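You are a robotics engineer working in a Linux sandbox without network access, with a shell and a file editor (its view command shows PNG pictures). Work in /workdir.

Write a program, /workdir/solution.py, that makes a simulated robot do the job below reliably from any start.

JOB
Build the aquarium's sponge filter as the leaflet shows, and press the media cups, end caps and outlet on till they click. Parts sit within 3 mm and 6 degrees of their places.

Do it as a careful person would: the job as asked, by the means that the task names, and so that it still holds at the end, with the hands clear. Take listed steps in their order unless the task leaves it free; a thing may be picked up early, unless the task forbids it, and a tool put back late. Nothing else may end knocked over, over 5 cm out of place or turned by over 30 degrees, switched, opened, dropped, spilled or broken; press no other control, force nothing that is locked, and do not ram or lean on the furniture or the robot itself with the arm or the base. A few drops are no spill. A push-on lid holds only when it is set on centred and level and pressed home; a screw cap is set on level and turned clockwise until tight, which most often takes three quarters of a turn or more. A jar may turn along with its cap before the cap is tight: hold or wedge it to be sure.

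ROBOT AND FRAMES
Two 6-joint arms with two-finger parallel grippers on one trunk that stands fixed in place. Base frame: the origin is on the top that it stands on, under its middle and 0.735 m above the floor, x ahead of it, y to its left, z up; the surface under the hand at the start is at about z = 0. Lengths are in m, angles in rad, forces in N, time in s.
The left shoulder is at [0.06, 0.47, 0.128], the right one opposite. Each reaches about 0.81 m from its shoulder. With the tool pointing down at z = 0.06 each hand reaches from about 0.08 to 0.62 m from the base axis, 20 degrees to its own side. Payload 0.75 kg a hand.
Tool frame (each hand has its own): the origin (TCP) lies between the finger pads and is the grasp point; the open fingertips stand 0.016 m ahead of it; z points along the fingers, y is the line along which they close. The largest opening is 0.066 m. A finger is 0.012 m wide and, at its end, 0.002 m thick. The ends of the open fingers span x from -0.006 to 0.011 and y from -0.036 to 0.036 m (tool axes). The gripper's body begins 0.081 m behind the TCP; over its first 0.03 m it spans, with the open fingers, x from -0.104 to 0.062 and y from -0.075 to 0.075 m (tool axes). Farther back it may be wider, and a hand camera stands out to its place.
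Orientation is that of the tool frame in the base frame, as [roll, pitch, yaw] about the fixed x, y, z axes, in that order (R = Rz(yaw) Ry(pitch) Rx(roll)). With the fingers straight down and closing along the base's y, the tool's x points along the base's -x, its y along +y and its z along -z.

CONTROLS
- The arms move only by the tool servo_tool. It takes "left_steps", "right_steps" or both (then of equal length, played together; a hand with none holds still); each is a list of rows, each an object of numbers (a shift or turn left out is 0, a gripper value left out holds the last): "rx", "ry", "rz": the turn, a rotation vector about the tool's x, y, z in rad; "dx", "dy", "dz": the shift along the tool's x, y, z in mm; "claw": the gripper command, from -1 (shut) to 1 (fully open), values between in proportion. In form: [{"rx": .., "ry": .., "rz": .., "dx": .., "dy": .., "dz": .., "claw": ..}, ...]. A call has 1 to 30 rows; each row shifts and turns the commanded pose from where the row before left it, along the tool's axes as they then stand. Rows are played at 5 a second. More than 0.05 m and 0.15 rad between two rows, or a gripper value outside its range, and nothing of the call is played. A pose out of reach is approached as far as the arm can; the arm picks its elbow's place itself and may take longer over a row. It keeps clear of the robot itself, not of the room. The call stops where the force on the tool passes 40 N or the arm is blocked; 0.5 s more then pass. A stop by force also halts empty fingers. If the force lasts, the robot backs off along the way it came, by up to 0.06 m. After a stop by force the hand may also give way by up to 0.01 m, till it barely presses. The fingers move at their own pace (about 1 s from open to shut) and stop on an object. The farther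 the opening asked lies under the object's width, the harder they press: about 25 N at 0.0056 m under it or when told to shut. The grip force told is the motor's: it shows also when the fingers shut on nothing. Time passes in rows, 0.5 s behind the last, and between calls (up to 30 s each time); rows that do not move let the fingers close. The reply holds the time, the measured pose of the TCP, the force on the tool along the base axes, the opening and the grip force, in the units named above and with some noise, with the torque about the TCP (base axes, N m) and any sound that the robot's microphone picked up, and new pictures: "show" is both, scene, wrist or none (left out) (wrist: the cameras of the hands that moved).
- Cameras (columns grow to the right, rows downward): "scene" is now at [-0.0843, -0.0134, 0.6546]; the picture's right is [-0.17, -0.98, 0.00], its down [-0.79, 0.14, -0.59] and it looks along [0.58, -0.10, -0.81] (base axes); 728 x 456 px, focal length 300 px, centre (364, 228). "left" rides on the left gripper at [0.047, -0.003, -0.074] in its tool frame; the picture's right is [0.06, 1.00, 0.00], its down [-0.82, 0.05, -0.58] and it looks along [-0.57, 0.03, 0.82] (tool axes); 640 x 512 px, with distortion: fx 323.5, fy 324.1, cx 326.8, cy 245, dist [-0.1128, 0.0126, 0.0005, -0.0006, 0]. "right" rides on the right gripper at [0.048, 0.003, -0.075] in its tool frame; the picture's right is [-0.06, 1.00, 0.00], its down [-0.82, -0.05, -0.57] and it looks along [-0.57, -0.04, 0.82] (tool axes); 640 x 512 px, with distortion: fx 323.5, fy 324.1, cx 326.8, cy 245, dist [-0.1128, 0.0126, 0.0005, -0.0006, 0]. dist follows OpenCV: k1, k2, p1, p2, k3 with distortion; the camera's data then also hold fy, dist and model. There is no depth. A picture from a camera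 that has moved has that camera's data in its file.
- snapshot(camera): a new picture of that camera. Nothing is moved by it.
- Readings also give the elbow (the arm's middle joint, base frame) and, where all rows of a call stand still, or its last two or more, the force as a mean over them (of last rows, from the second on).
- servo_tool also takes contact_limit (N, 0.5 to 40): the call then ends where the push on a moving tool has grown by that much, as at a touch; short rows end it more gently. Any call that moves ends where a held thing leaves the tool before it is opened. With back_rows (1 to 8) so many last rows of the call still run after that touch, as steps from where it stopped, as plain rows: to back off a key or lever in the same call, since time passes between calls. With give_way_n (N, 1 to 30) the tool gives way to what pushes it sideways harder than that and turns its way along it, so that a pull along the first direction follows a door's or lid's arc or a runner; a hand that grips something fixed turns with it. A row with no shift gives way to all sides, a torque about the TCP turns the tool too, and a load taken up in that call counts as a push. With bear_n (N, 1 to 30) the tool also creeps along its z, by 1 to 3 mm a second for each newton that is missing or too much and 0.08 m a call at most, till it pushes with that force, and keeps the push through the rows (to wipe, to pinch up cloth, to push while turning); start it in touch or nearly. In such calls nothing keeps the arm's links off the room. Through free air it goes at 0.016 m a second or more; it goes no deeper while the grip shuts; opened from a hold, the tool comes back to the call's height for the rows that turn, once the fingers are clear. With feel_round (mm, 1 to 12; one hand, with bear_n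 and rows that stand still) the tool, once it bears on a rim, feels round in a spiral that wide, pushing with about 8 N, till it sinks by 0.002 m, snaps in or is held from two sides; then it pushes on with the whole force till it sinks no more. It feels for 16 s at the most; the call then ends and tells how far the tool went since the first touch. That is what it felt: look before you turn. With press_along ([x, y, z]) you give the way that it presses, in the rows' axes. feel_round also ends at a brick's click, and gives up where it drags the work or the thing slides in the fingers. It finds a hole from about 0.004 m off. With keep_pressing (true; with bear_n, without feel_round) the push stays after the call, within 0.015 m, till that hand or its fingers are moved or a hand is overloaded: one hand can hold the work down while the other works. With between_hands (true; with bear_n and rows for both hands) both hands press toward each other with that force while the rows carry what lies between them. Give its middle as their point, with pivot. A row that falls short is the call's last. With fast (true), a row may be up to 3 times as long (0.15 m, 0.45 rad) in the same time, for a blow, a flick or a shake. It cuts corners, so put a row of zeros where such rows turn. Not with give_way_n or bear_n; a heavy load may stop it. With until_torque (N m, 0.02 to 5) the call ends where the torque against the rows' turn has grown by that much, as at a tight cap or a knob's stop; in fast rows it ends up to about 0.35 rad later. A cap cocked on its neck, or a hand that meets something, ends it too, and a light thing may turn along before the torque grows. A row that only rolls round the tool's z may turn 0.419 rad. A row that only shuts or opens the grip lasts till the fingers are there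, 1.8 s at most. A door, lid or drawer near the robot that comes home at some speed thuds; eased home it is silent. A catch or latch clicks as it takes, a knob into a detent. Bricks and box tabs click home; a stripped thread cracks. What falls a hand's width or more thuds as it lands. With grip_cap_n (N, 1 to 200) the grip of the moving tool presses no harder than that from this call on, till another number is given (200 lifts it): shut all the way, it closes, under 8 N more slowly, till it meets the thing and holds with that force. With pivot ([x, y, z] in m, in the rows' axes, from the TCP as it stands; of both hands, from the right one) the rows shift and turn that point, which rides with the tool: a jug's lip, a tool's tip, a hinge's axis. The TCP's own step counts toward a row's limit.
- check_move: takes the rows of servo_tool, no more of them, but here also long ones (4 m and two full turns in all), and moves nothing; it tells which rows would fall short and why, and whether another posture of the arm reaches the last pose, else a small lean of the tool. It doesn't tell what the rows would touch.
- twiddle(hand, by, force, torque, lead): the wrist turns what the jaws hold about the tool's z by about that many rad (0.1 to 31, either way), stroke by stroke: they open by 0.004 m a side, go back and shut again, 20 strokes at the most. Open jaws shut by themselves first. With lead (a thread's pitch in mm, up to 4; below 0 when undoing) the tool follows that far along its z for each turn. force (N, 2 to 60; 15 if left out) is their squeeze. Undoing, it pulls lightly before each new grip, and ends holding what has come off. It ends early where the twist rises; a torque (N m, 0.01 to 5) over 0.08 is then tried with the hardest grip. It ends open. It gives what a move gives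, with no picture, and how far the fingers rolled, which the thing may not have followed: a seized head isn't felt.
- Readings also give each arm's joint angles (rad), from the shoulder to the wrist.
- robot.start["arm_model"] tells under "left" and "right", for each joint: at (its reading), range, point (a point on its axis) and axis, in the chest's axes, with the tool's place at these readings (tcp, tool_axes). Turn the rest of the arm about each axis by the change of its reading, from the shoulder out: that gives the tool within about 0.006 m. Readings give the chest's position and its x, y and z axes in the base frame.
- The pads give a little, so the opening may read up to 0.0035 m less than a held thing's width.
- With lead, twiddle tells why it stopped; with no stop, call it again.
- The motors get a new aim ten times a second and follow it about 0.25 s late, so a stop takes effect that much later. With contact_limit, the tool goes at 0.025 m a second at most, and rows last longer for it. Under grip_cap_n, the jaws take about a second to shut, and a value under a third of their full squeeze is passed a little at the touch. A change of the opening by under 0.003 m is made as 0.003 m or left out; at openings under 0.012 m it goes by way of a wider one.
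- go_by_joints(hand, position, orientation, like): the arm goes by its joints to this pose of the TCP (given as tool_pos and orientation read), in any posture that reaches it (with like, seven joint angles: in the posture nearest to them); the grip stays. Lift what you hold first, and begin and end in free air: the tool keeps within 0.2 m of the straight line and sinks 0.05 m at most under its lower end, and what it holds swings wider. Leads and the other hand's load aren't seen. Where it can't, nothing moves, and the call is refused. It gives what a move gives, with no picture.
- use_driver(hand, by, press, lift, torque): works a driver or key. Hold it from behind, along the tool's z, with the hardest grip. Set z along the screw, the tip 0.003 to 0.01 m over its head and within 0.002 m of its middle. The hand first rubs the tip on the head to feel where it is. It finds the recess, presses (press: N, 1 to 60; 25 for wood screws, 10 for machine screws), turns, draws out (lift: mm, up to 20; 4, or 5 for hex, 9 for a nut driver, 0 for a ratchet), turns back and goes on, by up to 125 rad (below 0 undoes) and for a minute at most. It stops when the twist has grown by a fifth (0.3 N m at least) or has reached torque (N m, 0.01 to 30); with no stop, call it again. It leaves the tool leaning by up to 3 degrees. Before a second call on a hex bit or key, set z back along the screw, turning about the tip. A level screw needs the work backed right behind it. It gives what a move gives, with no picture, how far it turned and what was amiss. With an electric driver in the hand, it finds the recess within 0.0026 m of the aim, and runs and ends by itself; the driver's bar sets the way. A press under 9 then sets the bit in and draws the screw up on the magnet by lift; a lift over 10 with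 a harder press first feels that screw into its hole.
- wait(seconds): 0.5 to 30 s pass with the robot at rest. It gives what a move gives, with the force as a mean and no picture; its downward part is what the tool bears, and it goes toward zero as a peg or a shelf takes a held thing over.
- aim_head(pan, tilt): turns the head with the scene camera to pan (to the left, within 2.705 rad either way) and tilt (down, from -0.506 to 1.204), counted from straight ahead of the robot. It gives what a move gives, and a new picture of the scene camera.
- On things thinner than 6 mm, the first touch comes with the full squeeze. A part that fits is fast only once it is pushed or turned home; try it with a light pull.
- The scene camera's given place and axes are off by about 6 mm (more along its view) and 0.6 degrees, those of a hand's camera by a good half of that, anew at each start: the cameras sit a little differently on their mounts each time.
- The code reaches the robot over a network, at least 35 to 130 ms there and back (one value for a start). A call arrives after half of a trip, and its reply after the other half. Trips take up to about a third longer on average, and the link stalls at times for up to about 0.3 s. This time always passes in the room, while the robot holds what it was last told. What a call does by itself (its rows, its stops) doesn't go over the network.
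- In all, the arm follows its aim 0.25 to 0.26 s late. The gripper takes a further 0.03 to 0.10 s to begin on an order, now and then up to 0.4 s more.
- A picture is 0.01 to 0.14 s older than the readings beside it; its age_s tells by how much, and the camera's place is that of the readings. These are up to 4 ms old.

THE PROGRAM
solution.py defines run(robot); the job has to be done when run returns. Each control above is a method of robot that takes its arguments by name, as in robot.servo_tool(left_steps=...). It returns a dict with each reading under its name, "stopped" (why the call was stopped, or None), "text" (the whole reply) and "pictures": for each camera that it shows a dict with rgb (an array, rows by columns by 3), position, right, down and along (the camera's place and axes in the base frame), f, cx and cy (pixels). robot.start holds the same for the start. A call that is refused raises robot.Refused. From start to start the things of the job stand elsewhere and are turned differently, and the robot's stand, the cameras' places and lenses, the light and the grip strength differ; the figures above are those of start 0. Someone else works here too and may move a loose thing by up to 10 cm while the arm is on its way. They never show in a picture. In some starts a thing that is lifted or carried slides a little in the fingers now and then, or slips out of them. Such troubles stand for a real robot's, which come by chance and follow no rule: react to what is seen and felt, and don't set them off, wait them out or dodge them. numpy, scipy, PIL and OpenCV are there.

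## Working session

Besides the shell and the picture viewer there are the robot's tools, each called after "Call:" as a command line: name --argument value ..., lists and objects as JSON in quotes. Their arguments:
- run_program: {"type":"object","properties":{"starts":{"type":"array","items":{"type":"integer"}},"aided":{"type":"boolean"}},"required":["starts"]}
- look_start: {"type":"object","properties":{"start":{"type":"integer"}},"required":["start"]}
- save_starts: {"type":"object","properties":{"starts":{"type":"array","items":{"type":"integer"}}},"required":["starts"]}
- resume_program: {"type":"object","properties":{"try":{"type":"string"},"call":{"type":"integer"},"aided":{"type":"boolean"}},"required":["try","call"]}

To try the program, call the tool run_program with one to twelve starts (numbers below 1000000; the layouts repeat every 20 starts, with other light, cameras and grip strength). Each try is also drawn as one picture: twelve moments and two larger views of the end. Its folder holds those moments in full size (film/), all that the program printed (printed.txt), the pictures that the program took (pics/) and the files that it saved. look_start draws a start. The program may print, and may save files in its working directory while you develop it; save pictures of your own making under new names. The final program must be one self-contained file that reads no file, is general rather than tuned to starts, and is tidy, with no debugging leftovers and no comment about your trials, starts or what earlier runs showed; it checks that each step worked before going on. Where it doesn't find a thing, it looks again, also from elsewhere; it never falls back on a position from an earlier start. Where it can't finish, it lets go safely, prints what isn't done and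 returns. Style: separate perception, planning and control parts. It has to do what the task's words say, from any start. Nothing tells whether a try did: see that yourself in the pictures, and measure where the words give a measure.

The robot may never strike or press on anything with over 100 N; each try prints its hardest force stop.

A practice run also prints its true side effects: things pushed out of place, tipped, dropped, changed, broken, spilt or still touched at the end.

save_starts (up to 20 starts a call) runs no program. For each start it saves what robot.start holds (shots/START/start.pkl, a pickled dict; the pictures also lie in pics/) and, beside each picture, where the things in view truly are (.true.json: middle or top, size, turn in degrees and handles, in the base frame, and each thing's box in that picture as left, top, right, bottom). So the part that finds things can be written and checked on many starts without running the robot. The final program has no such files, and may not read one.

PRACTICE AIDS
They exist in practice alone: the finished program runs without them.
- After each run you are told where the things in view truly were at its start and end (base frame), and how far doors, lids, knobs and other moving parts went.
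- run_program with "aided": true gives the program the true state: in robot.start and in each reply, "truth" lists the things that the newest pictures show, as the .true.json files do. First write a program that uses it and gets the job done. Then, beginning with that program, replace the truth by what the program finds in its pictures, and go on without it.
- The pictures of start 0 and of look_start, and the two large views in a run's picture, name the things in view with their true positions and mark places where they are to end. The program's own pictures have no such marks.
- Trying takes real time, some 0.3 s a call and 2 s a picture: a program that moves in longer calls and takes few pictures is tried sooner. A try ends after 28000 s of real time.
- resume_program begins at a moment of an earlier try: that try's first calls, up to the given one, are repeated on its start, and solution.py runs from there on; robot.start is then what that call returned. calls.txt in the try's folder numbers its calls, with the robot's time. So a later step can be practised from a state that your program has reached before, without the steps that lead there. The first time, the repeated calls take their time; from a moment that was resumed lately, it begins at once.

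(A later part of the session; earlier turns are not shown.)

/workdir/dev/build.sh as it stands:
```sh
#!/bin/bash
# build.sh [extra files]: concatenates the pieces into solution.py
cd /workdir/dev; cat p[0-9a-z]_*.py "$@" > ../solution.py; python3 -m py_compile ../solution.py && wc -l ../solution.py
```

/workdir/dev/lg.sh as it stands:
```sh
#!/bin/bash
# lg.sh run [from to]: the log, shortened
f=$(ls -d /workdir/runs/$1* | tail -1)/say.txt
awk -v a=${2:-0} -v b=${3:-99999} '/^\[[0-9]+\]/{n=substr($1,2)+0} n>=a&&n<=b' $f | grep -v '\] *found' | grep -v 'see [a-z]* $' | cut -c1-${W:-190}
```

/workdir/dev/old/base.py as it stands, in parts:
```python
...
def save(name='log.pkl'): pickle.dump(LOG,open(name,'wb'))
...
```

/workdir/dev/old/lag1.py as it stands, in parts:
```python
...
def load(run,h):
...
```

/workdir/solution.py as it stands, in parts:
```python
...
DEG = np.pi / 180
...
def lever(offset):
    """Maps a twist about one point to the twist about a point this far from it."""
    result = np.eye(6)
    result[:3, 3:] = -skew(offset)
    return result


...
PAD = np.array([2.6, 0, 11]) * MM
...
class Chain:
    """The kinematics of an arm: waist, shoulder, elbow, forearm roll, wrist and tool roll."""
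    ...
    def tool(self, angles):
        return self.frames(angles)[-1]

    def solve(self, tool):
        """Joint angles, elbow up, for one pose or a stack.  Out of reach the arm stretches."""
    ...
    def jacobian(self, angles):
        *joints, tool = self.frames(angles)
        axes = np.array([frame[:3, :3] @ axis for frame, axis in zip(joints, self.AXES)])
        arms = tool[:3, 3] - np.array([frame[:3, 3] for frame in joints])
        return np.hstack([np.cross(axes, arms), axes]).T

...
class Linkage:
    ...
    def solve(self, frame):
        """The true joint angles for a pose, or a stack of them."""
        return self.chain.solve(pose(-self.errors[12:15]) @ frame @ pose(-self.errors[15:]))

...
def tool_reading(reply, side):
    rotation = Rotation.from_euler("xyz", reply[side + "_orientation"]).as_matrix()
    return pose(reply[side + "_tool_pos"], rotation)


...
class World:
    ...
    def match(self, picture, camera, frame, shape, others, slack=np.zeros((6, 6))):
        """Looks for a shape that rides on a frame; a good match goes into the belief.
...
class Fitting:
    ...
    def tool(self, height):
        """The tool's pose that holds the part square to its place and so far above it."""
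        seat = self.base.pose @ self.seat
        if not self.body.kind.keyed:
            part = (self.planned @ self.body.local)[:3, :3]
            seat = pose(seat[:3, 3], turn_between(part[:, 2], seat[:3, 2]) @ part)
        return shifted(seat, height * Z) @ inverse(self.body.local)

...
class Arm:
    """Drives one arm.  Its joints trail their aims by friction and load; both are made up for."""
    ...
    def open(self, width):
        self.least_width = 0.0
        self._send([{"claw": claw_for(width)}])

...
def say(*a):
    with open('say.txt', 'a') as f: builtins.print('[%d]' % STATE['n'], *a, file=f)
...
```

```bash
cd /workdir/dev; for s in 21 26 28 22; do echo "== $s"; W=130 ./lg.sh 018_start$s | awk '/TAKE outl/{p=1} p' | grep -v ' see '; done
```

```text
== 21
[327] TAKE outl right cost 4.0 slants 40 49 w 39  [ 421. -102.   20.] t89 outlet [415, -100, 21] t90
[330]    refute right sponge False 667 misfit 0.17 share 0.19 [342. -88. 114.] sponge [334, 45, 113] t0; sponge [335, -83, 113] t0
[332]    refute right media cup False 2000 misfit 0.46 share 0.20 [341. -88.  56.] cup [334, 45, 56] t0; cup [335, -83, 56] t0
[335]    grip 40 -> 0.0382 31.2
[337]   in hand [ 0.5  0.2 -0.1  0.9  0.2 -0.9]
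[342]    sight 2 [ 5.3 -2.7 38.9 -0.3  0.3  0.6] sd [0.3 0.3 0.3 0.2 0.2 0.2] outlet [335, -21, 237] t1; foot [334, -19, 26] t0
[343]      glide  [ 0.4 -0.  25.3  0.  -0.3 -0. ] F [2.0, 2.8, 0.5] w 0.0382
[345]    sight 2 [ 0.9  0.7 26.1 -0.1 -0.5  0. ] sd [0.3 0.3 0.3 0.2 0.2 0.2] outlet [331, -18, 224] t0; foot [334, -19, 26] t0
[346]      glide  [-0.2  1.3 19.7  0.1 -0.1 -0.1] F [0.7, 0.0, 3.5] w 0.0382
[347]      glide  [-0.4  0.7 18.1  0.   0.1  0.2] F [6.5, 6.9, 1.8] w 0.0382
[348]      glide  [-1.3  0.6  4.2  0.2 -0.   0.2] F [1.6, 1.4, 4.2] w 0.0382
[349]      lean 4 [-1.4 -0.6  1.  -0.7  0.8  0.7] F [0.6, 1.9, 7.0] w 0.0382
[350]    << servo_tool None ['heard: snap']
[350]      lean 9 [-1.9 -2.5  0.2 -2.5  1.9  1.5] F [-0.1, 1.8, 18.4] w 0.0382
[351]      lean 0 [-3.7 -0.8  0.4 -2.4  1.8  1.5] F [1.6, 2.8, 2.6] w 0.0382
[355] CHECK outl click True home True [-0.9 -0.6  1.   0.6 -0.5  2.3] outlet [328, -20, 199] t0; foot [334, -19, 26] t0
[355] ROUND open 0 t 837.0 cpu 180
== 26
[331] TAKE outl right cost 3.7 slants 32 59 w 39  [508. -42.  22.] t91 outlet [503, -39, 21] t90
[337]    grip 40 -> 0.0382 27.1
[339]   in hand [ 0.  -0.7 -2.2 -1.3  0.5  2.2]
[345]    sight 2 [-0.1  5.1 41.5 -1.3 -1.8 -0.6] sd [0.5 0.4 0.3 0.3 0.2 0.2] outlet [331, -7, 238] t2; foot [338, -12, 26] t0
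[346]      glide  [-1.1  1.9 22.2 -0.   0.2  0.4] F [2.7, 2.4, 3.7] w 0.0382
[347]      glide  [-0.7  1.3 22.4 -0.1  0.2  0.2] F [9.4, 10.4, 1.5] w 0.0382
[348]      glide  [-1.   0.9 23.  -0.1  0.2  0.1] F [10.4, 9.5, 1.5] w 0.0382
[349]      glide  [-0.4 -1.3 22.   0.4  0.4  0. ] F [0.7, 1.8, -1.4] w 0.0382
[351]    sight 2 [-0.4 -0.3 22.5  0.1  0.5  0.5] sd [0.4 0.3 0.3 0.3 0.2 0.2] outlet [332, -12, 219] t2; foot [338, -12, 26] t0
[352]      glide  [ 0.6  0.2 21.4 -0.3 -0.3  0.1] F [2.7, 2.6, 3.6] w 0.0382
[353]      glide  [ 1.1 -0.1 17.3  0.1 -0.  -0.1] F [0.2, -0.1, 3.3] w 0.0382
[354]      glide  [ 0.3  0.1  6.4  0.2 -0.1 -0.1] F [0.8, -0.6, 4.3] w 0.0382
[355]      lean 4 [-0.2 -0.9  2.2 -0.7  0.7  0.6] F [-0.2, -0.3, 7.2] w 0.0382
[356]    << servo_tool None ['heard: snap']
[356]      lean 9 [-1.7 -3.1  1.4 -2.3  1.8  1.6] F [1.2, 3.7, 18.4] w 0.0382
[357]      lean 0 [-2.4 -2.9  1.6 -2.2  1.7  1.6] F [-0.5, 2.3, -3.5] w 0.0382
[361] CHECK outl click True home True [-0.2 -0.4  2.1  0.6 -0.2  3. ] outlet [332, -13, 199] t0; foot [338, -12, 26] t0
[361] ROUND open 0 t 814.2 cpu 167
== 28
[31] TAKE outl right cost 2.2 slants 9 14 w 39 relay [ 441. -165.   21.] t92 outlet [438, -165, 21] t90
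[37]    grip 40 -> 0.0384 29.1
[39]   in hand [-0.5 -0.1 -2.4  0.4  0.1  0. ]
[42]      glide  [ 0.3 -8.2 -0.9 -0.1 -0.  -0.1] F [0.6, 1.2, 3.9] w 0.0384
[43]      glide  [-1.1 -0.2 -1.1 -0.1  0.   0.2] F [-0.9, 0.9, 12.5] w 0.0384
[44]      lean 0 [-1.4 -0.3 -1.  -0.1 -0.   0.3] F [0.7, 3.3, 4.3] w 0.0384
[46] ROUND open 10 t 186.5 cpu 96
[50] TAKE cup left cost 0.2 slants 20 20 w 50  [482. 228.  32.] t0 cup [479, 227, 32] t0; cup [352, -242, 32] t0
[56]    grip 50 -> 0.0486 29.1
[58]   in hand [ 0.2  0.  -1.4  0.2 -0.1  0.6]
[63]    sight 2 [-1.3 -2.3 33.4 -0.5 -0.8  0. ] sd [0.4 0.3 0.3 0.2 0.2 0.9] cup [340, 47, 88] t0; cup [352, -242, 32] t0; foot [3
[64]      glide  [-1.8  0.1 20.6 -0.2 -0.2  0. ] F [1.9, -4.2, 3.6] w 0.0486
[65]      glide  [-1.4  0.8 21.4 -0.1 -0.2  0. ] F [-6.9, 8.5, -1.7] w 0.0486
[66]      glide  [-0.6  0.4 21.1  0.1 -0.1  0. ] F [-6.0, 8.6, 0.0] w 0.0486
[68]    sight 2 [-0.9  0.2 21.4  0.1 -0.1  0. ] sd [0.3 0.3 0.3 0.1 0.2 0.7] cup [340, 50, 76] t0; cup [352, -242, 32] t0; foot [3
[69]      glide  [-1.1 -0.2 16.7  0.2 -0.   0. ] F [-0.6, -1.9, 3.2] w 0.0486
[70]      glide  [-0.4 -0.5  4.8  0.2  0.2  0. ] F [0.7, -2.2, 3.0] w 0.0486
[71]      lean 4 [-1.7  0.7  1.9  0.4 -0.1  0. ] F [2.3, -2.5, 7.8] w 0.0486
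[72]      lean 9 [-1.6  0.7  1.6  0.4 -0.1  0. ] F [2.0, -2.4, 16.1] w 0.0486
[73]    << servo_tool None ['heard: snap']
[73]      lean 14 [-2.2  0.7  0.5  0.8 -0.   0. ] F [4.0, -7.2, 18.8] w 0.0486
[74]      lean 0 [-2.3  0.5  0.6  0.7  0.2  0. ] F [4.0, -6.3, -0.3] w 0.0486
[78] CHECK cup click True home True [-0.3  0.2  1.  -1.9 -0.5  0. ] cup [339, 49, 56] t0; cup [352, -242, 32] t0; foot [339, -15, 
[78] ROUND open 9 t 250.0 cpu 113
[83] TAKE cup right cost 0.2 slants 19 19 w 50  [ 357. -241.   32.] t0 cup [339, 49, 56] t0; cup [352, -242, 32] t0
[89]    grip 50 -> 0.048 28.6
[91]   in hand [-0.3 -0.  -2.2  0.3 -0.1  0.6]
[95]    sight 2 [ 2.6 -0.1 30.7 -0.3  0.5  0. ] sd [0.3 0.3 0.3 0.2 0.2 0.8] cup [339, 49, 56] t0; cup [343, -79, 86] t1; foot [33
[96]      glide  [ 1.8 -1.  21.7 -0.   0.2  0. ] F [0.5, 2.5, 3.8] w 0.048
[97]      glide  [ 1.7 -0.5 21.2 -0.1  0.   0. ] F [6.4, 8.7, 0.8] w 0.048
[98]      glide  [ 0.9 -0.4 20.4 -0.   0.1  0. ] F [7.2, 8.0, 0.1] w 0.048
[100]    sight 2 [ 1.3 -0.2 20.3 -0.2  0.2  0. ] sd [0.3 0.2 0.2 0.2 0.2 0.6] cup [339, 49, 56] t0; cup [341, -79, 75] t1; foot [3
[101]      glide  [ 0.1  0.2 15.3  0.1  0.   0. ] F [1.3, 1.5, 4.1] w 0.048
[102]      glide  [-0.7  0.3  2.7  0.1 -0.1  0. ] F [0.0, 2.0, 5.2] w 0.048
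[103]      lean 4 [-0.5  0.4  2.4 -0.2 -0.1  0. ] F [-1.2, -0.9, 11.5] w 0.048
[104]      lean 9 [-0.5  0.2  2.3 -0.4  0.1  0. ] F [-0.7, 0.1, 14.9] w 0.048
[105]    << servo_tool None ['heard: snap']
[105]      lean 14 [-1.  -0.1  1.3 -0.3  0.4  0. ] F [1.7, 2.7, 19.0] w 0.048
[106]      lean 0 [-1.3  0.1  1.1 -0.3  0.2  0. ] F [2.4, 3.3, 1.9] w 0.048
[110] CHECK cup click True home True [ 0.1 -0.3  0.5 -1.1  0.2  0. ] cup [339, 49, 56] t0; cup [339, -79, 56] t0; foot [339, -15, 
[110] ROUND open 8 t 318.0 cpu 131
[115] TAKE tube right cost 0.8 slants 39 39 w 17  [474.  56.  89.] t0 tube [469, 55, 89] t0
[121]    grip 17 -> 0.0165 29.2
[123]   in hand [ 2.  -1.   1.7  2.6 -1.2  2. ]
[127]    sight 2 [ 2.7 -0.7 32.5 -0.4  0.7  0. ] sd [0.7 0.5 0.4 0.2 0.3 2.5] tube [343, -15, 145] t1; foot [339, -15, 26] t0
[128]      glide  [-0.1  0.3 22.9 -0.3 -0.1  0. ] F [1.2, 0.8, 4.9] w 0.0165
[130]    sight 2 [ 0.4  0.5 22.6 -0.5  0.   0. ] sd [0.7 0.5 0.4 0.2 0.3 2.6] tube [341, -15, 136] t1; foot [339, -15, 26] t0
[131]      glide  [-0.9  0.5 16.4 -0.1 -0.1  0. ] F [0.3, -0.7, 3.1] w 0.0165
[132]      glide  [ 0.7  1.5  7.8 -0.1 -0.3  0. ] F [0.2, -1.2, 7.1] w 0.0165
[133]      lean 4 [-1.4 -3.1  1.3  0.1  1.   0. ] F [-0.8, 0.4, 1.9] w 0.0165
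[134]      lean 4 [-1.2 -2.4  0.  -0.1  0.8  0. ] F [1.8, 0.3, 10.8] w 0.0165
[135]      lean 9 [-1.1 -3.1 -0.1 -1.   1.1  0. ] F [-2.2, 0.1, 14.8] w 0.0165
[136]      lean 0 [-1.2 -3.   0.3 -0.8  1.1  0. ] F [2.5, 2.9, -0.6] w 0.0165
[140] CHECK tube click False home True [ 0.1 -0.2 -0.8 -1.1  0.5  0. ] tube [339, -17, 113] t0; foot [339, -17, 26] t0
[140] ROUND open 7 t 383.5 cpu 147
[145] TAKE stra left cost 0.4 slants 29 29 w 15  [309. 202.  52.] t0 strainer [306, 201, 52] t0; strainer [495, -145, 52] t0
[152]    grip 16 -> 0.0144 29.6
[154]   in hand [ 0.7  1.2 -2.  -1.1 -0.3  0. ]
[159]    sight 2 [ 2.7 -1.  32.9 -0.3 -0.2  0. ] sd [0.3 0.3 0.3 0.1 0.2 1.1] strainer [343, 46, 143] t0; strainer [495, -145, 52]
[160]      glide  [ 0.6  0.5 21.3 -0.3 -0.1  0. ] F [0.8, -1.3, 5.1] w 0.0144
[162]    sight 2 [ 1.   1.4 21.1 -0.7 -0.   0. ] sd [0.3 0.2 0.3 0.1 0.2 0.9] strainer [341, 49, 131] t1; strainer [495, -145, 52]
[163]      glide  [ 0.8 -0.9 17.3 -0.1  0.   0. ] F [-0.4, 0.6, 3.7] w 0.0144
[164]      glide  [-0.  -0.1 16.9  0.2 -0.1  0. ] F [5.2, -6.3, -2.0] w 0.0144
[165]      glide  [-1.3 -0.3  4.4  0.3  0.1  0. ] F [0.8, -3.4, 4.1] w 0.0144
[166]      lean 4 [-1.7  0.9  0.8  0.1 -0.2  0. ] F [1.9, -4.6, 8.4] w 0.0144
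[167]      lean 9 [-1.6  1.3  0.7 -0.2 -0.4  0. ] F [3.9, -7.3, 17.6] w 0.0144
[168]      lean 0 [-1.6  1.   0.9 -0.1 -0.2  0. ] F [1.9, -4.3, -0.2] w 0.0144
[172] CHECK stra click False home True [-0.4  0.3  0.5 -0.7 -0.1  0. ] strainer [338, 49, 111] t0; strainer [495, -145, 52] t0; fo
[172] ROUND open 6 t 461.7 cpu 162
[178] TAKE stra right cost 0.4 slants 30 29 w 15  [ 498. -144.   52.] t0 strainer [338, 49, 111] t0; strainer [495, -145, 52] t0
[186]    grip 16 -> 0.0147 29.3
[188]   in hand [-1.7 -0.1  1.1 -0.2 -0.2  0.8]
[192]    sight 2 [ 0.1  2.2 33.3 -0.4  0.6  0. ] sd [0.3 0.3 0.3 0.2 0.2 1.2] strainer [338, 49, 111] t0; strainer [340, -77, 144]
[193]      glide  [ 0.1  0.5 22.6 -0.3 -0.1  0. ] F [3.5, 7.8, 2.2] w 0.0147
[195]    sight 2 [ 0.5  1.8 22.9 -0.4 -0.3  0. ] sd [0.2 0.3 0.3 0.2 0.2 1. ] strainer [338, 49, 111] t0; strainer [340, -79, 133]
[196]      glide  [-0.3  0.8 16.6 -0.  -0.2  0. ] F [-0.7, 0.1, 3.7] w 0.0147
[197]      glide  [ 1.7  1.5  9.4 -0.6 -0.6  0. ] F [0.3, 0.4, 11.9] w 0.0147
[198]      lean 4 [-1.7 -0.7  3.8  0.8 -0.2  0. ] F [1.8, 2.4, 4.7] w 0.0147
[199]      lean 4 [-2.9 -1.6  0.4  0.9 -0.   0. ] F [1.1, 2.4, 8.2] w 0.0147
[200]      lean 9 [-3.3 -1.3  0.1  1.2 -0.1  0. ] F [0.5, 1.1, 18.5] w 0.0147
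[201]      lean 0 [-3.7 -1.2  0.6  1.3 -0.   0. ] F [-3.9, -7.3, -2.2] w 0.0147
[205] CHECK stra click False home True [-0.4 -0.1  0.8 -0.4 -0.   0. ] strainer [338, 49, 111] t0; strainer [337, -80, 111] t0; fo
[205] ROUND open 5 t 531.9 cpu 174
[211] TAKE spon left cost 0.2 slants 30 30 w 51  [434. 286.  39.] t0 sponge [430, 285, 39] t0; sponge [451, -276, 39] t0
[219]    grip 51 -> 0.0435 2.9
[221]   in hand [ 0.7  0.4 -2.4 -0.9 -0.6  0.6]
[226]    sight 2 [ 3.4 -0.1 90.1 -0.4 -0.2  0. ] sd [0.4 0.4 0.4 0.2 0.2 0.2] sponge [343, 49, 202] t1; sponge [451, -276, 39] t0;
[227]      glide  [ 1.8  0.3 81.  -0.1 -0.3  0. ] F [5.0, -5.1, 0.2] w 0.0435
[228]      glide  [ 0.2 -0.8 80.3  0.2 -0.2  0. ] F [8.5, -10.0, 3.1] w 0.0435
[230]    sight 2 [ 0.6  0.3 80.4 -0.2 -0.4  0. ] sd [0.4 0.3 0.3 0.2 0.2 0.2] sponge [340, 50, 192] t0; sponge [451, -276, 39] t0;
[231]      glide  [-1.4 -1.  76.8  0.2 -0.1  0. ] F [4.7, -6.1, 3.5] w 0.0435
[232]      glide  [-1.4 -1.  76.9  0.2 -0.   0. ] F [6.2, -8.7, 1.9] w 0.0435
[233]      glide  [-0.9 -0.3 76.7  0.1  0.   0. ] F [7.3, -9.0, 0.8] w 0.0435
[234]      glide  [-0.3 -1.4 67.1 -0.1  0.4  0. ] F [1.1, -1.1, 4.3] w 0.0432
[235]      glide  [0.3 0.3 2.6 0.2 0.2 0. ] F [1.5, -0.9, 4.2] w 0.0504
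[236]      lean 0 [0.2 0.5 2.4 0.2 0.1 0. ] F [0.2, -0.6, -1.0] w 0.0504
[240] CHECK spon click False home True [-0.2  0.   1.1 -1.  -0.8  0. ] sponge [338, 48, 113] t0; sponge [451, -276, 39] t0; foot [
[240] ROUND open 4 t 610.9 cpu 186
[247] TAKE spon right cost 0.2 slants 20 19 w 51  [ 456. -276.   39.] t0 sponge [338, 48, 113] t0; sponge [451, -276, 39] t0
[256]    grip 51 -> 0.0429 3.0
[258]   in hand [-2.4  0.1 -3.3  0.  -0.5 -0.2]
[262]    sight 2 [-1.  -0.8 93.  -0.3  0.6  0. ] sd [0.4 0.3 0.3 0.2 0.2 0.4] sponge [338, 48, 113] t0; sponge [337, -80, 205] t2;
[263]      glide  [-0.9  0.8 83.  -0.1  0.1  0. ] F [5.3, 7.9, 4.0] w 0.0429
[265]    sight 2 [-0.7  1.  83.1  0.   0.2  0. ] sd [0.4 0.3 0.3 0.1 0.2 0.3] sponge [338, 48, 113] t0; sponge [338, -79, 195] t1;
[266]      glide  [ 0.1  0.5 75.6 -0.  -0.3  0. ] F [7.2, 10.1, 2.3] w 0.0429
[267]      glide  [ 0.2  1.2 67.1 -0.3 -0.5  0. ] F [2.1, 3.7, 6.8] w 0.0426
[268]      glide  [-0.8  0.4  3.4 -0.  -0.2  0. ] F [1.4, 1.0, 4.7] w 0.0504
[269]      lean 0 [-0.7  0.2  3.2 -0.  -0.2  0. ] F [3.6, 3.7, -0.6] w 0.0504
[273] CHECK spon click False home True [ 0.1  0.1  1.1 -0.3  0.3  0. ] sponge [338, 48, 113] t0; sponge [338, -80, 113] t0; foot [
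[273] ROUND open 3 t 687.0 cpu 198
[278] TAKE cap left cost 0.7 slants 19 19 w 27  [324. 313.  18.] t0 cap [319, 312, 18] t0; cap [356, -371, 18] t0
[284]    grip 28 -> 0.027 28.8
[286]   in hand [ 0.8  0.1 -2.4 -0.1 -0.5 -0.2]
[291]    sight 2 [-6.3  0.5 30.6  0.3 -0.1  0. ] sd [0.4 0.4 0.3 0.8 0.8 1.2] cap [333, 50, 182] t0; cap [356, -371, 18] t0; foot 
[292]      glide  [-4.3 -1.  19.  -0.2 -0.3  0. ] F [0.8, -1.2, 5.0] w 0.027
[293]      glide  [-1.1  1.5 18.3  0.  -0.4  0. ] F [-3.9, 8.7, -3.3] w 0.027
[294]      glide  [-1.   0.4 22.1  0.2 -0.1  0. ] F [-4.5, 7.2, -4.4] w 0.027
[296]    sight 2 [-1.1  1.2 22.5 -0.1 -0.1  0. ] sd [0.4 0.3 0.3 0.7 0.7 1. ] cap [339, 50, 174] t1; cap [356, -371, 18] t0; foot 
[297]      glide  [-0.6  0.3 15.8  0.3  0.1  0. ] F [0.4, -2.3, 4.9] w 0.027
[298]      glide  [-0.6 -0.2  4.4  0.3  0.1  0. ] F [-0.4, 1.0, 3.0] w 0.027
[299]      lean 4 [-0.7 -0.3  2.4  0.3  0.2  0. ] F [0.2, 0.9, 5.9] w 0.027
[300]      lean 9 [-1.2 -0.1  2.   0.9  0.5  0. ] F [0.9, -1.7, 13.4] w 0.027
[301]    << servo_tool None ['heard: snap']
[301]      lean 14 [-2.1  0.1  0.9  1.8  0.9  0. ] F [3.6, -4.3, 20.6] w 0.027
[302]      lean 0 [-2.3  0.   1.4  2.   0.8  0. ] F [-5.1, 6.9, -3.9] w 0.027
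[306] CHECK cap click True home True [-0.5 -0.2  0.7 -0.5  0.3  0. ] cap [338, 49, 152] t0; cap [356, -371, 18] t0; foot [338, -15
[306] ROUND open 2 t 752.0 cpu 207
[312] TAKE cap right cost 1.0 slants 10 9 w 27  [ 361. -371.   17.] t0 cap [338, 49, 152] t0; cap [356, -371, 18] t0
[318]    grip 28 -> 0.0267 29.4
[320]   in hand [-0.7  0.1 -2.3 -0.3  1.2  0.3]
[325]    sight 2 [ 1.4  0.1 33.   1.8 -0.6  0. ] sd [0.4 0.3 0.3 0.5 0.6 1.5] cap [338, 49, 152] t0; cap [339, -81, 184] t1; foot 
[326]      glide  [ 0.4 -0.3 19.2  0.3  0.   0. ] F [12.2, 18.0, 5.7] w 0.0267
[328]    sight 2 [ 1.3 -0.1 19.5  0.3 -0.2  0. ] sd [0.3 0.2 0.3 0.5 0.5 1.3] cap [338, 49, 152] t0; cap [339, -81, 171] t2; foot 
[329]      glide  [ 0.5  0.3 14.5 -0.   0.   0. ] F [11.8, 17.7, 5.5] w 0.0267
[330]      glide  [ 0.8  0.6  3.1 -0.1  0.1  0. ] F [10.0, 15.2, 4.4] w 0.0267
[331]      lean 4 [-1.7  0.8  2.5  0.3 -0.1  0. ] F [1.5, 2.9, 3.9] w 0.0267
[332]      lean 9 [-1.4  1.1  2.   0.5 -0.7  0. ] F [1.2, 0.5, 9.8] w 0.0267
[333]    << servo_tool None ['heard: snap']
[333]      lean 14 [-2.   0.9  1.2  0.9 -0.8  0. ] F [3.8, 3.8, 16.8] w 0.0267
[334]      lean 0 [-2.7  0.6  2.5  1.  -0.7  0. ] F [-8.2, -10.8, -6.1] w 0.0267
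[338] CHECK cap click True home True [-0.1  1.3  1.2 -0.7 -3.8  0. ] cap [338, 49, 152] t0; cap [337, -79, 152] t0; foot [338, -15
[338] ROUND open 1 t 814.3 cpu 214
[344] TAKE outl right cost 3.8 slants 41 50 w 39  [ 258. -193.   22.] t90 outlet [253, -194, 21] t90
[350]    grip 40 -> 0.0384 29.3
[352]   in hand [ 0.1  0.1 -1.9  1.   2.4 -0.8]
[357]    sight 2 [ 3.8 -0.2 32.6 -0.   0.5  0.3] sd [0.4 0.3 0.3 0.2 0.2 0.2] outlet [335, -15, 230] t1; foot [338, -15, 26] t0
[358]      glide  [ 2.4  0.6 23.1 -0.6  0.2  0.2] F [8.0, 8.0, 2.0] w 0.0384
[359]      glide  [ 0.1  0.5 22.6  0.2 -0.2 -0.2] F [10.6, 9.3, 1.7] w 0.0384
[361]    sight 2 [ 0.   1.4 22.9  0.2  0.   0.1] sd [0.3 0.3 0.3 0.2 0.2 0.2] outlet [332, -14, 220] t0; foot [338, -15, 26] t0
[362]      glide  [-0.9  1.1 19.3  0.1 -0.3  0.3] F [7.7, 8.4, 2.2] w 0.0384
< truncated lines 189-195 >
...utl click True home True [-0.1 -0.1  1.2  0.7 -0.1  2.3] outlet [332, -16, 199] t0; foot [338, -15, 26] t0
[371] ROUND open 0 t 889.3 cpu 223
== 22
[16] TAKE outl right cost 1.8 slants 13 10 w 35 relay [418. -82.  20.] t92 outlet [414, -82, 21] t90
[24]    grip 35 -> 0.0329 33.2
[26]   in hand [-0.8  0.5 -1.   2.1 -1.6  0.9]
[29]      glide  [ 1.4 -7.8 -1.2 -0.2 -0.  -0.3] F [0.6, -0.3, 5.6] w 0.0329
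[30]      glide  [ 0.7  1.8 -0.6 -0.2 -0.  -0.3] F [0.2, -0.1, 6.2] w 0.0329
[31]      lean 0 [ 0.6  1.8 -0.7 -0.1 -0.  -0.2] F [4.2, 0.9, -2.5] w 0.0329
[33] ROUND open 10 t 106.0 cpu 44
[37] TAKE outl right cost 1.4 slants 17 19 w 35 relay [ 327. -355.   21.] t89 outlet [324, -354, 21] t90
[39]    refute right strainer True 189 misfit 0.92 share -0.64 [ 435. -115.   36.] strainer [484, 120, 52] t0; strainer [445, -117
[43]    grip 35 -> 0.0329 33.2
[45]   in hand [ 0.3  0.5 -1.2  0.5 -0.9  3.1]
[48]      glide  [ 0.9 -7.7  0.3  0.2  0.1 -0.3] F [2.7, 0.3, 4.9] w 0.0329
[49]      glide  [-0.9  0.4 -0.5 -0.3  0.   0.4] F [-1.4, -2.0, 11.6] w 0.0329
[50]      lean 0 [-1.2  0.3 -0.2 -0.4 -0.2  0.6] F [3.6, 1.1, 0.0] w 0.0329
[52] ROUND open 10 t 168.3 cpu 74
[54]    new stra [ 438. -116.   33.] t69 0.60/0.97  strainer [484, 120, 52] t0; strainer [445, -117, 21] t95
[56] TAKE cup left cost 0.2 slants 20 20 w 50  [493. 190.  31.] t0 cup [486, 190, 32] t0; cup [278, -239, 32] t0
[63]    grip 50 -> 0.0481 33.0
[65]   in hand [-0.8 -0.  -2.  -0.2  0.  -0.9]
[69]    sight 2 [-1.1  0.9 30.1 -0.4  0.   0. ] sd [0.3 0.3 0.3 0.2 0.2 0.9] cup [338, 49, 86] t0; cup [278, -239, 32] t0; foot [3
[70]      glide  [-0.7  1.1 20.6 -0.1 -0.3  0. ] F [-2.4, 3.6, 2.0] w 0.0481
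[71]      glide  [ 0.6 -0.6 23.3 -0.   0.2  0. ] F [-1.3, 2.4, 0.4] w 0.0481
[73]    sight 2 [ 1.3 -0.3 22.8 -0.3  0.2  0. ] sd [0.3 0.3 0.3 0.2 0.2 0.7] cup [341, 48, 79] t0; cup [278, -239, 32] t0; foot [3
[74]      glide  [-0.   0.4 15.2 -0.   0.1  0. ] F [0.1, -1.4, 3.7] w 0.0481
[75]      glide  [-0.5  1.   3.7 -0.1  0.2  0. ] F [-0.2, -0.8, 3.8] w 0.0481
[76]      lean 4 [-0.4  1.2  1.5 -0.1 -0.   0. ] F [-1.7, 2.3, 6.3] w 0.0481
[77]      lean 9 [-0.3  1.3  1.3 -0.2 -0.1  0. ] F [0.6, -2.8, 14.3] w 0.0481
[78]      lean 14 [-0.4  1.8  1.3 -0.2 -0.3  0. ] F [-0.5, 0.4, 17.1] w 0.0481
[79]    << servo_tool None ['heard: snap']
[79]      lean 18 [-1.3  3.1  0.3 -0.1 -0.7  0. ] F [0.2, -2.1, 19.7] w 0.0481
[80]      lean 0 [-1.6  2.7  0.2 -0.  -0.6  0. ] F [5.6, -6.6, 2.4] w 0.0481
[83]    refute left strainer False 292 misfit 0.54 share 0.23 [ 439. -116.   33.] strainer [484, 120, 52] t0; strainer [445, -117,
[83]    new stra [ 450. -119.   21.] t95 0.64/0.76  strainer [484, 120, 52] t0; strainer [445, -117, 21] t95
[84] CHECK cup click True home True [ 0.2  0.8 -0.  -1.1 -0.1  0. ] cup [338, 51, 56] t0; cup [278, -239, 32] t0; foot [339, -13, 
[84] ROUND open 9 t 230.2 cpu 91
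[89] TAKE stra right cost 1.0 slants 15 15 w 15 relay [ 450. -118.   21.] t94 strainer [484, 120, 52] t0; strainer [445, -117, 21]
[96]    grip 16 -> 0.0146 32.6
[98]   in hand [ 0.4  0.1 -1.7  0.1  0.2  0.1]
[101]      glide  [-8.3 -0.7 -0.7  0.  -0.1  0. ] F [0.8, 1.0, 4.7] w 0.0146
[102]      glide  [ 1.6  0.4 -0.1  0.  -0.1  0. ] F [1.3, 0.8, 7.4] w 0.0146
[103]      lean 0 [ 1.5  0.3  0.2  0.  -0.1  0. ] F [1.7, 1.3, 1.4] w 0.0146
[105] ROUND open 9 t 297.2 cpu 116
[109] TAKE cup right cost 0.2 slants 19 20 w 50  [ 282. -239.   32.] t0 cup [338, 51, 56] t0; cup [278, -239, 32] t0
[115]    grip 50 -> 0.0488 32.9
[117]   in hand [ 0.3 -0.1 -2.8 -0.3  0.8  0.9]
[122]    sight 2 [ 1.7  3.  32.6 -0.2 -1.3  0. ] sd [0.4 0.3 0.3 0.2 0.3 0.9] cup [338, 51, 56] t0; cup [340, -75, 88] t1; foot [3
[123]      glide  [ 1.  -0.8 19.9 -0.1 -0.1  0. ] F [-6.4, -11.0, -2.0] w 0.0488
[125]    sight 2 [ 0.4 -1.4 20.1 -0.5  0.3  0. ] sd [0.3 0.2 0.3 0.2 0.3 0.7] cup [338, 51, 56] t0; cup [339, -79, 76] t0; foot [3
[126]      glide  [ 0.7  0.5 17.3 -0.4 -0.1  0. ] F [-0.7, 0.5, 1.9] w 0.0488
[127]      glide  [ 0.3  0.3  4.4  0.2 -0.1  0. ] F [0.1, -2.2, 1.9] w 0.0488
[128]      lean 4 [ 0.2  0.5  1.2  0.4 -0.2  0. ] F [4.3, 5.4, 7.4] w 0.0488
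[129]      lean 9 [ 0.4  1.7  0.3  0.6 -0.8  0. ] F [3.2, 2.4, 16.9] w 0.0488
[130]    << servo_tool None ['heard: snap']
[130]      lean 14 [-0.2  1.9 -0.9  1.4 -1.1  0. ] F [1.7, -1.8, 22.3] w 0.0486
[131]      lean 0 [-0.2  2.8 -0.   1.5 -1.1  0. ] F [-10.5, -16.4, -5.9] w 0.0486
[135] CHECK cup click True home True [ 0.1 -0.4 -1.9  4.3 -0.8  0. ] cup [339, 52, 56] t0; cup [339, -76, 56] t0; foot [339, -12, 
[135] ROUND open 8 t 360.8 cpu 135
[141] TAKE tube right cost 0.9 slants 40 39 w 17  [475.  54.  89.] t0 tube [469, 55, 89] t0
[148]    grip 17 -> 0.0166 32.9
[150]   in hand [ 1.9 -0.2 -0.2  1.1  0.3  0.9]
[155]    sight 2 [ 0.8 -2.1 34.4 -0.   0.2  0. ] sd [0.3 0.3 0.3 0.1 0.2 1.6] tube [339, -13, 147] t1; foot [339, -12, 26] t0
[156]      glide  [ 2.9 -1.1 23.6 -0.5 -0.1  0. ] F [1.5, 1.3, 4.1] w 0.0166
[157]      glide  [ 1.4 -1.4 21.  -0.1 -0.   0. ] F [-10.3, -10.3, -1.7] w 0.0166
[158]      glide  [ 1.5 -0.3 22.2 -0.2 -0.1  0. ] F [-9.9, -10.8, -2.1] w 0.0166
[159]      glide  [ 1.7  0.1 20.  -0.1 -0.1  0. ] F [10.4, 8.7, 1.8] w 0.0166
[161]    sight 2 [ 1.2 -0.7 20.6 -0.1  0.2  0. ] sd [0.3 0.3 0.3 0.1 0.2 1.4] tube [339, -12, 133] t1; foot [339, -12, 26] t0
[162]      glide  [ 1.1  0.3 15.8 -0.  -0.1  0. ] F [1.1, 0.1, 4.3] w 0.0166
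[163]      glide  [ 0.8  0.5  4.4 -0.1 -0.3  0. ] F [4.0, 2.4, 4.0] w 0.0166
[164]      lean 4 [ 1.2 -0.5  0.8 -1.   0.3  0. ] F [6.1, 6.6, 10.5] w 0.0166
[165]      lean 9 [ 6.  -3.8  0.4 -3.4  1.5  0. ] F [-5.3, -2.6, 17.7] w 0.0166
[166]      lean 0 [ 5.7 -3.9  1.3 -3.4  1.5  0. ] F [-8.0, -7.5, -3.5] w 0.0166
[170] CHECK tube click False home True [ 0.5 -0.2  0.3  0.8  0.1  0. ] tube [339, -13, 113] t0; foot [339, -12, 26] t0
[170] ROUND open 7 t 444.2 cpu 153
[176] TAKE stra left cost 0.4 slants 29 29 w 15  [490. 120.  52.] t0 strainer [484, 120, 52] t0; strainer [252, -155, 20] t95
[182]    grip 16 -> 0.0146 32.7
[184]   in hand [ 0.9 -0.2 -1.6  0.8 -0.2 -1.3]
[190]    sight 2 [ 0.1 -3.  32.5  0.8 -0.1  0. ] sd [0.4 0.3 0.3 0.2 0.2 1. ] strainer [338, 48, 142] t1; strainer [252, -155, 20]
[191]      glide  [ 1.4 -1.  24.1 -0.1  0.1  0. ] F [0.5, -0.7, -0.6] w 0.0146
[192]      glide  [ 0.6  0.8 21.9  0.1 -0.1  0. ] F [4.2, -5.0, 1.5] w 0.0146
[194]    sight 2 [-0.  -0.5 22.1  0.1 -0.   0. ] sd [0.3 0.2 0.3 0.1 0.2 0.8] strainer [338, 51, 132] t2; strainer [252, -155, 20]
[195]      glide  [-0.5 -0.2 14.8  0.4 -0.4  0. ] F [0.4, -0.6, 4.0] w 0.0146
[196]      glide  [ 1.5 -1.3  6.7  0.   0.2  0. ] F [1.3, -1.8, 3.6] w 0.0146
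[197]      lean 4 [ 0.3  0.5  1.1  0.3 -0.4  0. ] F [-1.9, 0.9, 3.5] w 0.0146
[198]      lean 9 [ 0.6  1.   1.  -0.2 -0.7  0. ] F [2.0, -2.9, 19.0] w 0.0146
[199]      lean 0 [ 0.4  0.9  1.  -0.2 -0.7  0. ] F [-0.8, 1.6, 1.4] w 0.0146
[203] CHECK stra click False home True [0.2 0.1 0.6 0.8 0.1 0. ] strainer [339, 51, 111] t0; strainer [252, -155, 20] t95; foot [3
[203] ROUND open 6 t 531.0 cpu 167
[209] TAKE stra right cost 3.1 slants 46 49 w 15  [ 256. -155.   19.] t96 strainer [339, 51, 111] t0; strainer [252, -155, 20] t95
[211]    new stra [ 258. -158.   19.] t95 0.71/0.83  strainer [339, 51, 111] t0; strainer [252, -155, 20] t95
[215]    grip 16 -> 0.0146 33.4
[217]   in hand [ 1.1 -0.2 -5.   0.5  1.4 -0.2]
[223]    sight 2 [ 1.   0.2 31.7 -1.3  0.9  0. ] sd [0.3 0.3 0.3 0.2 0.2 1.3] strainer [339, 51, 111] t0; strainer [338, -77, 142]
[224]      glide  [-0.6  0.4 21.4 -0.6  0.1  0. ] F [2.5, 1.0, 4.5] w 0.0146
[226]    sight 2 [-0.5  0.3 21.3 -0.4  0.2  0. ] sd [0.2 0.3 0.3 0.2 0.2 1.1] strainer [339, 51, 111] t0; strainer [337, -77, 131]
[227]      glide  [-1.1 -0.4 14.2  0.1  0.2  0. ] F [3.3, 1.9, 3.0] w 0.0146
[228]      glide  [-0.2 -0.5 17.   0.1  0.1  0. ] F [-2.9, -1.7, -4.4] w 0.0146
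[229]      glide  [ 1.4  0.3  4.8 -0.3 -0.6  0. ] F [4.2, 2.5, 3.7] w 0.0146
[230]      lean 4 [ 1.3 -1.   0.8 -1.3  0.6  0. ] F [-7.5, -2.5, 10.0] w 0.0146
[231]      lean 9 [ 3.3 -2.   0.2 -3.5  1.6  0. ] F [4.9, 8.7, 26.6] w 0.0146
[232]      lean 0 [ 3.5 -1.3  0.4 -3.5  1.4  0. ] F [4.7, 3.1, 2.5] w 0.0146
[235]    refute right strainer False 1071 misfit 0.75 share 0.15 [342. -79. 110.] strainer [339, 50, 111] t0; strainer [339, -78, 
[236] CHECK stra click False home True [ 0.3 -0.3  0.3  0.2  0.2  0. ] strainer [339, 50, 111] t0; strainer [339, -78, 111] t0; fo
[236] ROUND open 5 t 608.4 cpu 183
[242] TAKE spon left cost 0.2 slants 30 29 w 51  [368. 355.  39.] t0 sponge [360, 354, 39] t0; sponge [398, -252, 39] t0
[250]    grip 51 -> 0.043 3.2
[252]   in hand [ 0.2  0.2 -2.2 -0.3 -0.4  0.1]
[257]    sight 2 [ 1.7  0.9 91.  -0.4 -0.4  0. ] sd [0.4 0.4 0.4 0.2 0.2 0.2] sponge [339, 51, 203] t1; sponge [398, -252, 39] t0;
[258]      glide  [-0.6  1.  84.2 -0.  -0.3  0. ] F [0.5, -2.0, 3.6] w 0.043
[259]      glide  [ 0.4  0.7 81.6 -0.1 -0.2  0. ] F [-0.7, 0.4, 3.4] w 0.043
[261]    sight 2 [ 0.6 -0.4 81.7 -0.3  0.1  0. ] sd [0.4 0.3 0.3 0.2 0.2 0.2] sponge [338, 50, 193] t1; sponge [398, -252, 39] t0;
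[262]      glide  [ 0.1  0.5 77.  -0.2  0.1  0. ] F [0.1, -0.7, 3.6] w 0.043
[263]      glide  [ 1.2 -0.5 68.  -0.4  0.4  0. ] F [0.9, 0.5, 6.2] w 0.043
[264]      lean 4 [ 0.7  2.4 64.8 -0.1 -0.4  0. ] F [-0.5, -0.1, 3.7] w 0.043
[265]      glide  [ 0.2 -0.1  2.   0.1 -0.1  0. ] F [0.8, -0.2, 4.5] w 0.0506
[266]      lean 0 [ 0.5 -0.1  1.3  0.1  0.1  0. ] F [1.3, -2.0, -1.0] w 0.0506
[270] CHECK spon click False home True [-0.2  0.1  0.9  1.2  0.5  0. ] sponge [340, 51, 113] t0; sponge [398, -252, 39] t0; foot [
[270] ROUND open 4 t 685.8 cpu 196
[276] TAKE spon right cost 0.2 slants 29 30 w 51  [ 403. -253.   39.] t0 sponge [340, 51, 113] t0; sponge [398, -252, 39] t0
[284]    grip 51 -> 0.0418 3.6
[286]   in hand [ 0.2 -0.1 -4.2  0.3 -0.8  0. ]
[291]    sight 2 [ 2.6  0.2 91.6  0.1  0.2  0. ] sd [0.5 0.4 0.4 0.2 0.2 0.2] sponge [340, 51, 113] t0; sponge [341, -78, 203] t0;
[292]      glide  [ 3.1  0.5 84.  -0.   0.   0. ] F [5.4, 7.8, 2.6] w 0.0418
[293]      glide  [ 2.5 -0.3 80.6  0.1  0.2  0. ] F [7.6, 8.2, 3.0] w 0.0418
[294]      glide  [ 2.3 -0.3 80.6  0.1  0.2  0. ] F [6.8, 7.7, -0.7] w 0.0418
[295]      glide  [ 0.6  0.5 80.5  0.2  0.2  0. ] F [6.3, 6.8, 0.2] w 0.0418
[297]    sight 2 [ 0.4 -0.4 80.5  0.   0.4  0. ] sd [0.4 0.3 0.3 0.2 0.2 0.2] sponge [340, 51, 113] t0; sponge [338, -79, 192] t0;
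[298]      glide  [-1.2  1.3 76.2  0.2 -0.1  0. ] F [2.7, 2.1, 4.1] w 0.0418
[299]      glide  [-0.3  0.5 75.7  0.1 -0.1  0. ] F [0.0, 0.5, -4.0] w 0.0418
[300]      glide  [ 1.4  1.3 70.1 -0.4 -0.4  0. ] F [0.5, 0.1, 6.1] w 0.0416
[301]      lean 4 [-0.3 -4.8 62.9  0.   1.7  0. ] F [-0.1, -0.9, 3.5] w 0.0511
[302]      glide  [-0.2 -0.2  3.8  0.1  0.1  0. ] F [0.7, 0.8, 3.9] w 0.0517
[303]      lean 0 [-0.4 -1.1  3.2  0.1  0.3  0. ] F [1.7, 1.4, -1.3] w 0.0517
[307] CHECK spon click False home True [-0.1  0.2  1.2  0.6 -0.3  0. ] sponge [340, 51, 113] t0; sponge [339, -78, 113] t0; foot [
[307] ROUND open 3 t 771.0 cpu 208
[313] TAKE cap left cost 1.0 slants 9 10 w 27  [330. 281.  18.] t0 cap [323, 280, 18] t0; cap [461, -328, 18] t0
[319]    grip 28 -> 0.0268 33.0
[321]   in hand [ 0.1 -0.1 -1.5  0.4  1.3  0.6]
[325]    sight 2 [-0.6 -0.5 31.7 -1.  -0.3  0. ] sd [0.4 0.4 0.4 0.6 0.7 1.4] cap [338, 50, 183] t2; cap [461, -328, 18] t0; foot 
[326]      glide  [-0.5 -0.4 20.7 -0.  -0.1  0. ] F [2.8, -4.8, 2.8] w 0.0268
[328]    sight 2 [-0.6 -0.5 20.8 -0.2 -0.3  0. ] sd [0.3 0.3 0.3 0.6 0.6 1.2] cap [338, 50, 172] t1; cap [461, -328, 18] t0; foot 
[329]      glide  [-0.8 -0.1 16.3  0.4 -0.1  0. ] F [10.2, -13.5, 3.8] w 0.0268
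[330]      glide  [0.3 0.4 3.  0.  0.2 0. ] F [6.4, -5.2, 1.3] w 0.0268
[331]      lean 4 [ 0.8  0.6  2.8 -0.3 -0.1  0. ] F [2.5, -4.1, 4.8] w 0.0268
[332]      lean 9 [ 0.9  1.   2.5 -0.9 -0.4  0. ] F [7.1, -9.3, 12.7] w 0.0268
[333]      lean 14 [ 1.6  1.5  2.1 -1.5 -0.8  0. ] F [4.2, -8.1, 17.3] w 0.0268
[334]    << servo_tool None ['heard: snap']
[334]      lean 18 [ 1.7  1.3  1.4 -2.2 -1.2  0. ] F [0.3, -5.0, 19.0] w 0.0268
[335]      lean 0 [ 0.3 -0.4  2.4 -2.2 -1.   0. ] F [-7.3, 7.2, -5.4] w 0.0268
[339] CHECK cap click True home True [ 0.3 -0.2  1.   0.2 -0.3  0. ] cap [339, 50, 152] t0; cap [461, -328, 18] t0; foot [339, -14
[339] ROUND open 2 t 833.0 cpu 216
[344] TAKE cap right cost 0.8 slants 19 19 w 27  [ 466. -329.   17.] t0 cap [339, 50, 152] t0; cap [461, -328, 18] t0
[350]    grip 28 -> 0.0266 33.1
[352]   in hand [-1.3 -0.1 -1.5  0.6 -2.9  0.1]
[358]    sight 2 [ 1.1 -0.7 32.4  1.2 -0.7  0. ] sd [0.4 0.4 0.4 0.9 1.  1.2] cap [339, 50, 152] t0; cap [339, -80, 183] t2; foot 
[359]      glide  [ 0.4 -0.2 20.1  0.  -0.1  0. ] F [15.4, 15.5, 4.0] w 0.0266
[361]    sight 2 [ 0.6  0.  20.2 -1.3 -0.1  0. ] sd [0.3 0.3 0.4 0.7 0.5 1. ] cap [339, 50, 152] t0; cap [338, -79, 171] t1; foot 
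[362]      glide  [-0.8  0.7 16.9 -0.4 -0.   0. ] F [-11.2, -11.8, -4.7] w 0.0266
[363]      glide  [-1.2  0.5  5.6 -0.2  0.   0. ] F [2.3, 2.2, 3.1] w 0.0266
[364]      lean 4 [ 2.2 -2.1  2.8 -1.   0.6  0. ] F [4.2, 5.8, 5.8] w 0.0266
[365]      lean 9 [ 2.1 -1.4  1.9 -2.2  1.2  0. ] F [4.4, 7.1, 15.6] w 0.0266
[366]    << servo_tool None ['heard: snap']
[366]      lean 14 [ 3.  -1.4  1.1 -3.8  1.6  0. ] F [6.3, 8.7, 22.6] w 0.0266
[367]      lean 0 [ 1.6  0.6  1.  -3.8  1.3  0. ] F [11.7, 13.2, 6.7] w 0.0266
[371] CHECK cap click True home True [0.2 0.1 1.7 0.3 0.8 0. ] cap [339, 50, 152] t0; cap [339, -78, 152] t0; foot [339, -14, 26] 
[371] ROUND open 1 t 898.7 cpu 224
[377] TAKE outl right cost 5.0 slants 22 70 w 39  [ 332. -353.   21.] t89 outlet [328, -352, 21] t90
[385]    grip 40 -> 0.0382 33.2
[387]   in hand [ 0.3  0.1 -2.5 -2.7  0.6 -0.6]
[392]    sight 2 [-7.9 -2.1 40.2  0.   0.4  0.9] sd [0.5 0.4 0.3 0.3 0.2 0.6] outlet [325, -16, 237] t1; foot [339, -14, 26] t0
[393]      glide  [-3.5  0.4 25.5 -0.2  0.4  0. ] F [0.6, -0.1, 3.2] w 0.0382
[394]      glide  [-1.2 -0.3 25.5 -0.3  0.   0.1] F [-2.8, -2.3, 1.6] w 0.0382
[395]      glide  [-1.   0.3 25.   0.1 -0.2 -0.1] F [-2.1, -1.5, 1.3] w 0.0382
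[397]    sight 2 [-1.7  0.1 25.8  0.1 -0.   0.6] sd [0.4 0.4 0.3 0.3 0.2 0.5] outlet [331, -14, 222] t1; foot [339, -14, 26] t0
[398]      glide  [ 0.2 -1.3 15.1  0.4  0.2 -0.1] F [1.8, 0.2, 4.8] w 0.0382
[399]      glide  [ 1.7 -0.9 16.5  0.2  0.4 -0.4] F [0.1, -1.7, -4.9] w 0.0382
[400]      glide  [ 0.9 -0.2 17.4 -0.1  0.1 -0.2] F [4.4, 5.3, -1.5] w 0.0382
[401]      glide  [ 0.2 -0.9  3.4  0.   0.1 -0.3] F [2.1, 0.3, 4.7] w 0.0382
[402]      lean 4 [-0.5 -1.   2.1 -1.1  0.5  0.2] F [2.4, 2.0, 9.2] w 0.0382
[403]    << servo_tool None ['heard: snap']
[403]      lean 9 [-2.1 -0.9  1.4 -2.2  1.   1.2] F [0.8, 1.7, 17.8] w 0.0382
[404]      lean 0 [-3.  -0.2  2.5 -2.1  0.7  1.2] F [1.5, 2.5, 1.1] w 0.0382
[408] CHECK outl click True home True [ 0.1  0.   2.   0.   0.5 -1.1] outlet [333, -14, 199] t0; foot [339, -14, 26] t0
[408] ROUND open 0 t 984.0 cpu 236
```

```bash
cd /workdir/dev; ./build.sh >/dev/null; cp ../solution.py /tmp/sol_plain.py; cat > leanx.py <<'EOF'
import sys,pickle,glob,re,numpy as np
sys.path.insert(0,'/tmp'); from sol_plain import *
np.set_printoptions(precision=2,suppress=True,linewidth=200)
s0=pickle.load(open('/workdir/shots/0/start.pkl','rb'))
ch={h:Chain(s0['arm_model'][h],s0['chest position']) for h in('left','right')}
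rows=[]
for d in sorted(sum([glob.glob('/workdir/runs/%s*'%a) for a in sys.argv[1:]],[])):
    L=pickle.load(open(d+'/log.pkl','rb')); leans={}
    for l in open(d+'/say.txt'):
        m=re.match(r'\[(\d+)\] +lean (\d+)',l)
        if m: leans[int(m[1])]=int(m[2])
    for n,f in leans.items():
        name,k,o=L[n-1]; h='left' if 'left_steps' in k else 'right'
        if f==0: continue
        j=n-1
        while j in leans and leans[j]>0: j-=1
        p=L[j-1][2]
        if h+'_tool_pos' not in p: continue
        c=ch[h]; q0=c.solve(tool_reading(p,h)); q=c.solve(tool_reading(o,h))
        T=c.tool(q); J=c.jacobian(q); Jp=lever(T[:3,:3]@PAD)@J
        tq=Jp.T@np.r_[-Z,0,0,0]
        W=-np.r_[o[h+'_ft_force'],o[h+'_wrist_torque']]
        rows.append(np.r_[f,-W[2],(q-q0)/DEG,f*tq/Arm.STIFFNESS/DEG,J.T@W/Arm.STIFFNESS/DEG])
R=np.array(rows); np.save('/tmp/leans.npy',R); print(len(R))
for j in (3,4,5):
    x=R[:,8+j]; y=R[:,2+j]; m=(R[:,0]>=9)&(abs(x)>1)
    if m.sum()>2: print(j,m.sum(),'moved/lead',(x[m]@y[m])/(x[m]@x[m]),'rms',y[m].std(),'resid',(y[m]-x[m]*(x[m]@y[m])/(x[m]@x[m])).std(),'read/lead',(x[m]@R[m,14+j])/(x[m]@x[m]))
m=R[:,0]>=9
print(R[m][np.argsort(-abs(R[m,5]))[:14]][:,[0,1,5,6,7,11,12,13,17,18,19]])
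EOF
python3 leanx.py 018
```

```text
148
3 53 moved/lead 0.5909695209573392 rms 2.182732694375176 resid 0.6651841626596767 read/lead 2.7067051081943094
4 40 moved/lead 0.17125781477744176 rms 0.5814561044828506 resid 0.5146875890711902 read/lead 2.1586505297053273
[[  9.    18.7    4.5   -0.77  -0.     6.23   0.25  -0.    16.3   -1.95   1.19]
 [ 18.    21.5    3.96   1.52   0.13   2.98   2.45   0.03   7.4    5.06   0.92]
 [ 14.    22.6   -3.86  -1.38  -0.5   -4.84  -0.76   0.   -10.9    1.78   0.19]
 [  9.    17.6   -3.61  -0.22   0.63  -5.17   0.99   0.01 -11.78   2.97  -0.33]
 [  9.    17.7   -3.57  -0.91   0.1   -6.35  -0.18   0.   -16.21  -1.65  -0.11]
 [  9.    26.6   -3.5   -0.88   0.34  -7.09  -0.97  -0.   -28.1   -0.5   -0.31]
 [ 14.    18.3    3.42   0.86   0.12   4.17   1.89   0.01   7.38   5.65   0.4 ]
 [  9.    18.4   -3.22  -0.31  -0.11  -5.32   0.92  -0.01 -13.39   1.98  -0.53]
 [ 14.    15.2    3.09   1.66   0.17   2.55   1.9    0.02   6.57   4.38   0.51]
 [  9.    26.1   -3.07  -0.9   -0.05  -6.65  -1.15  -0.   -26.55  -2.66   0.52]
 [  9.    18.4   -3.06  -0.04  -0.48  -6.29   0.36  -0.   -16.25   0.73  -1.03]
 [  9.    17.4   -3.02  -0.03  -0.11  -5.63   0.36   0.01 -11.54   0.49  -0.09]
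 [ 14.    20.     2.92  -0.65   0.3    3.32   1.04   0.01   9.42   4.68   0.6 ]
 [ 18.    19.     2.62  -0.41  -0.09   4.04  -0.43  -0.01   8.22   1.14  -0.17]]
```

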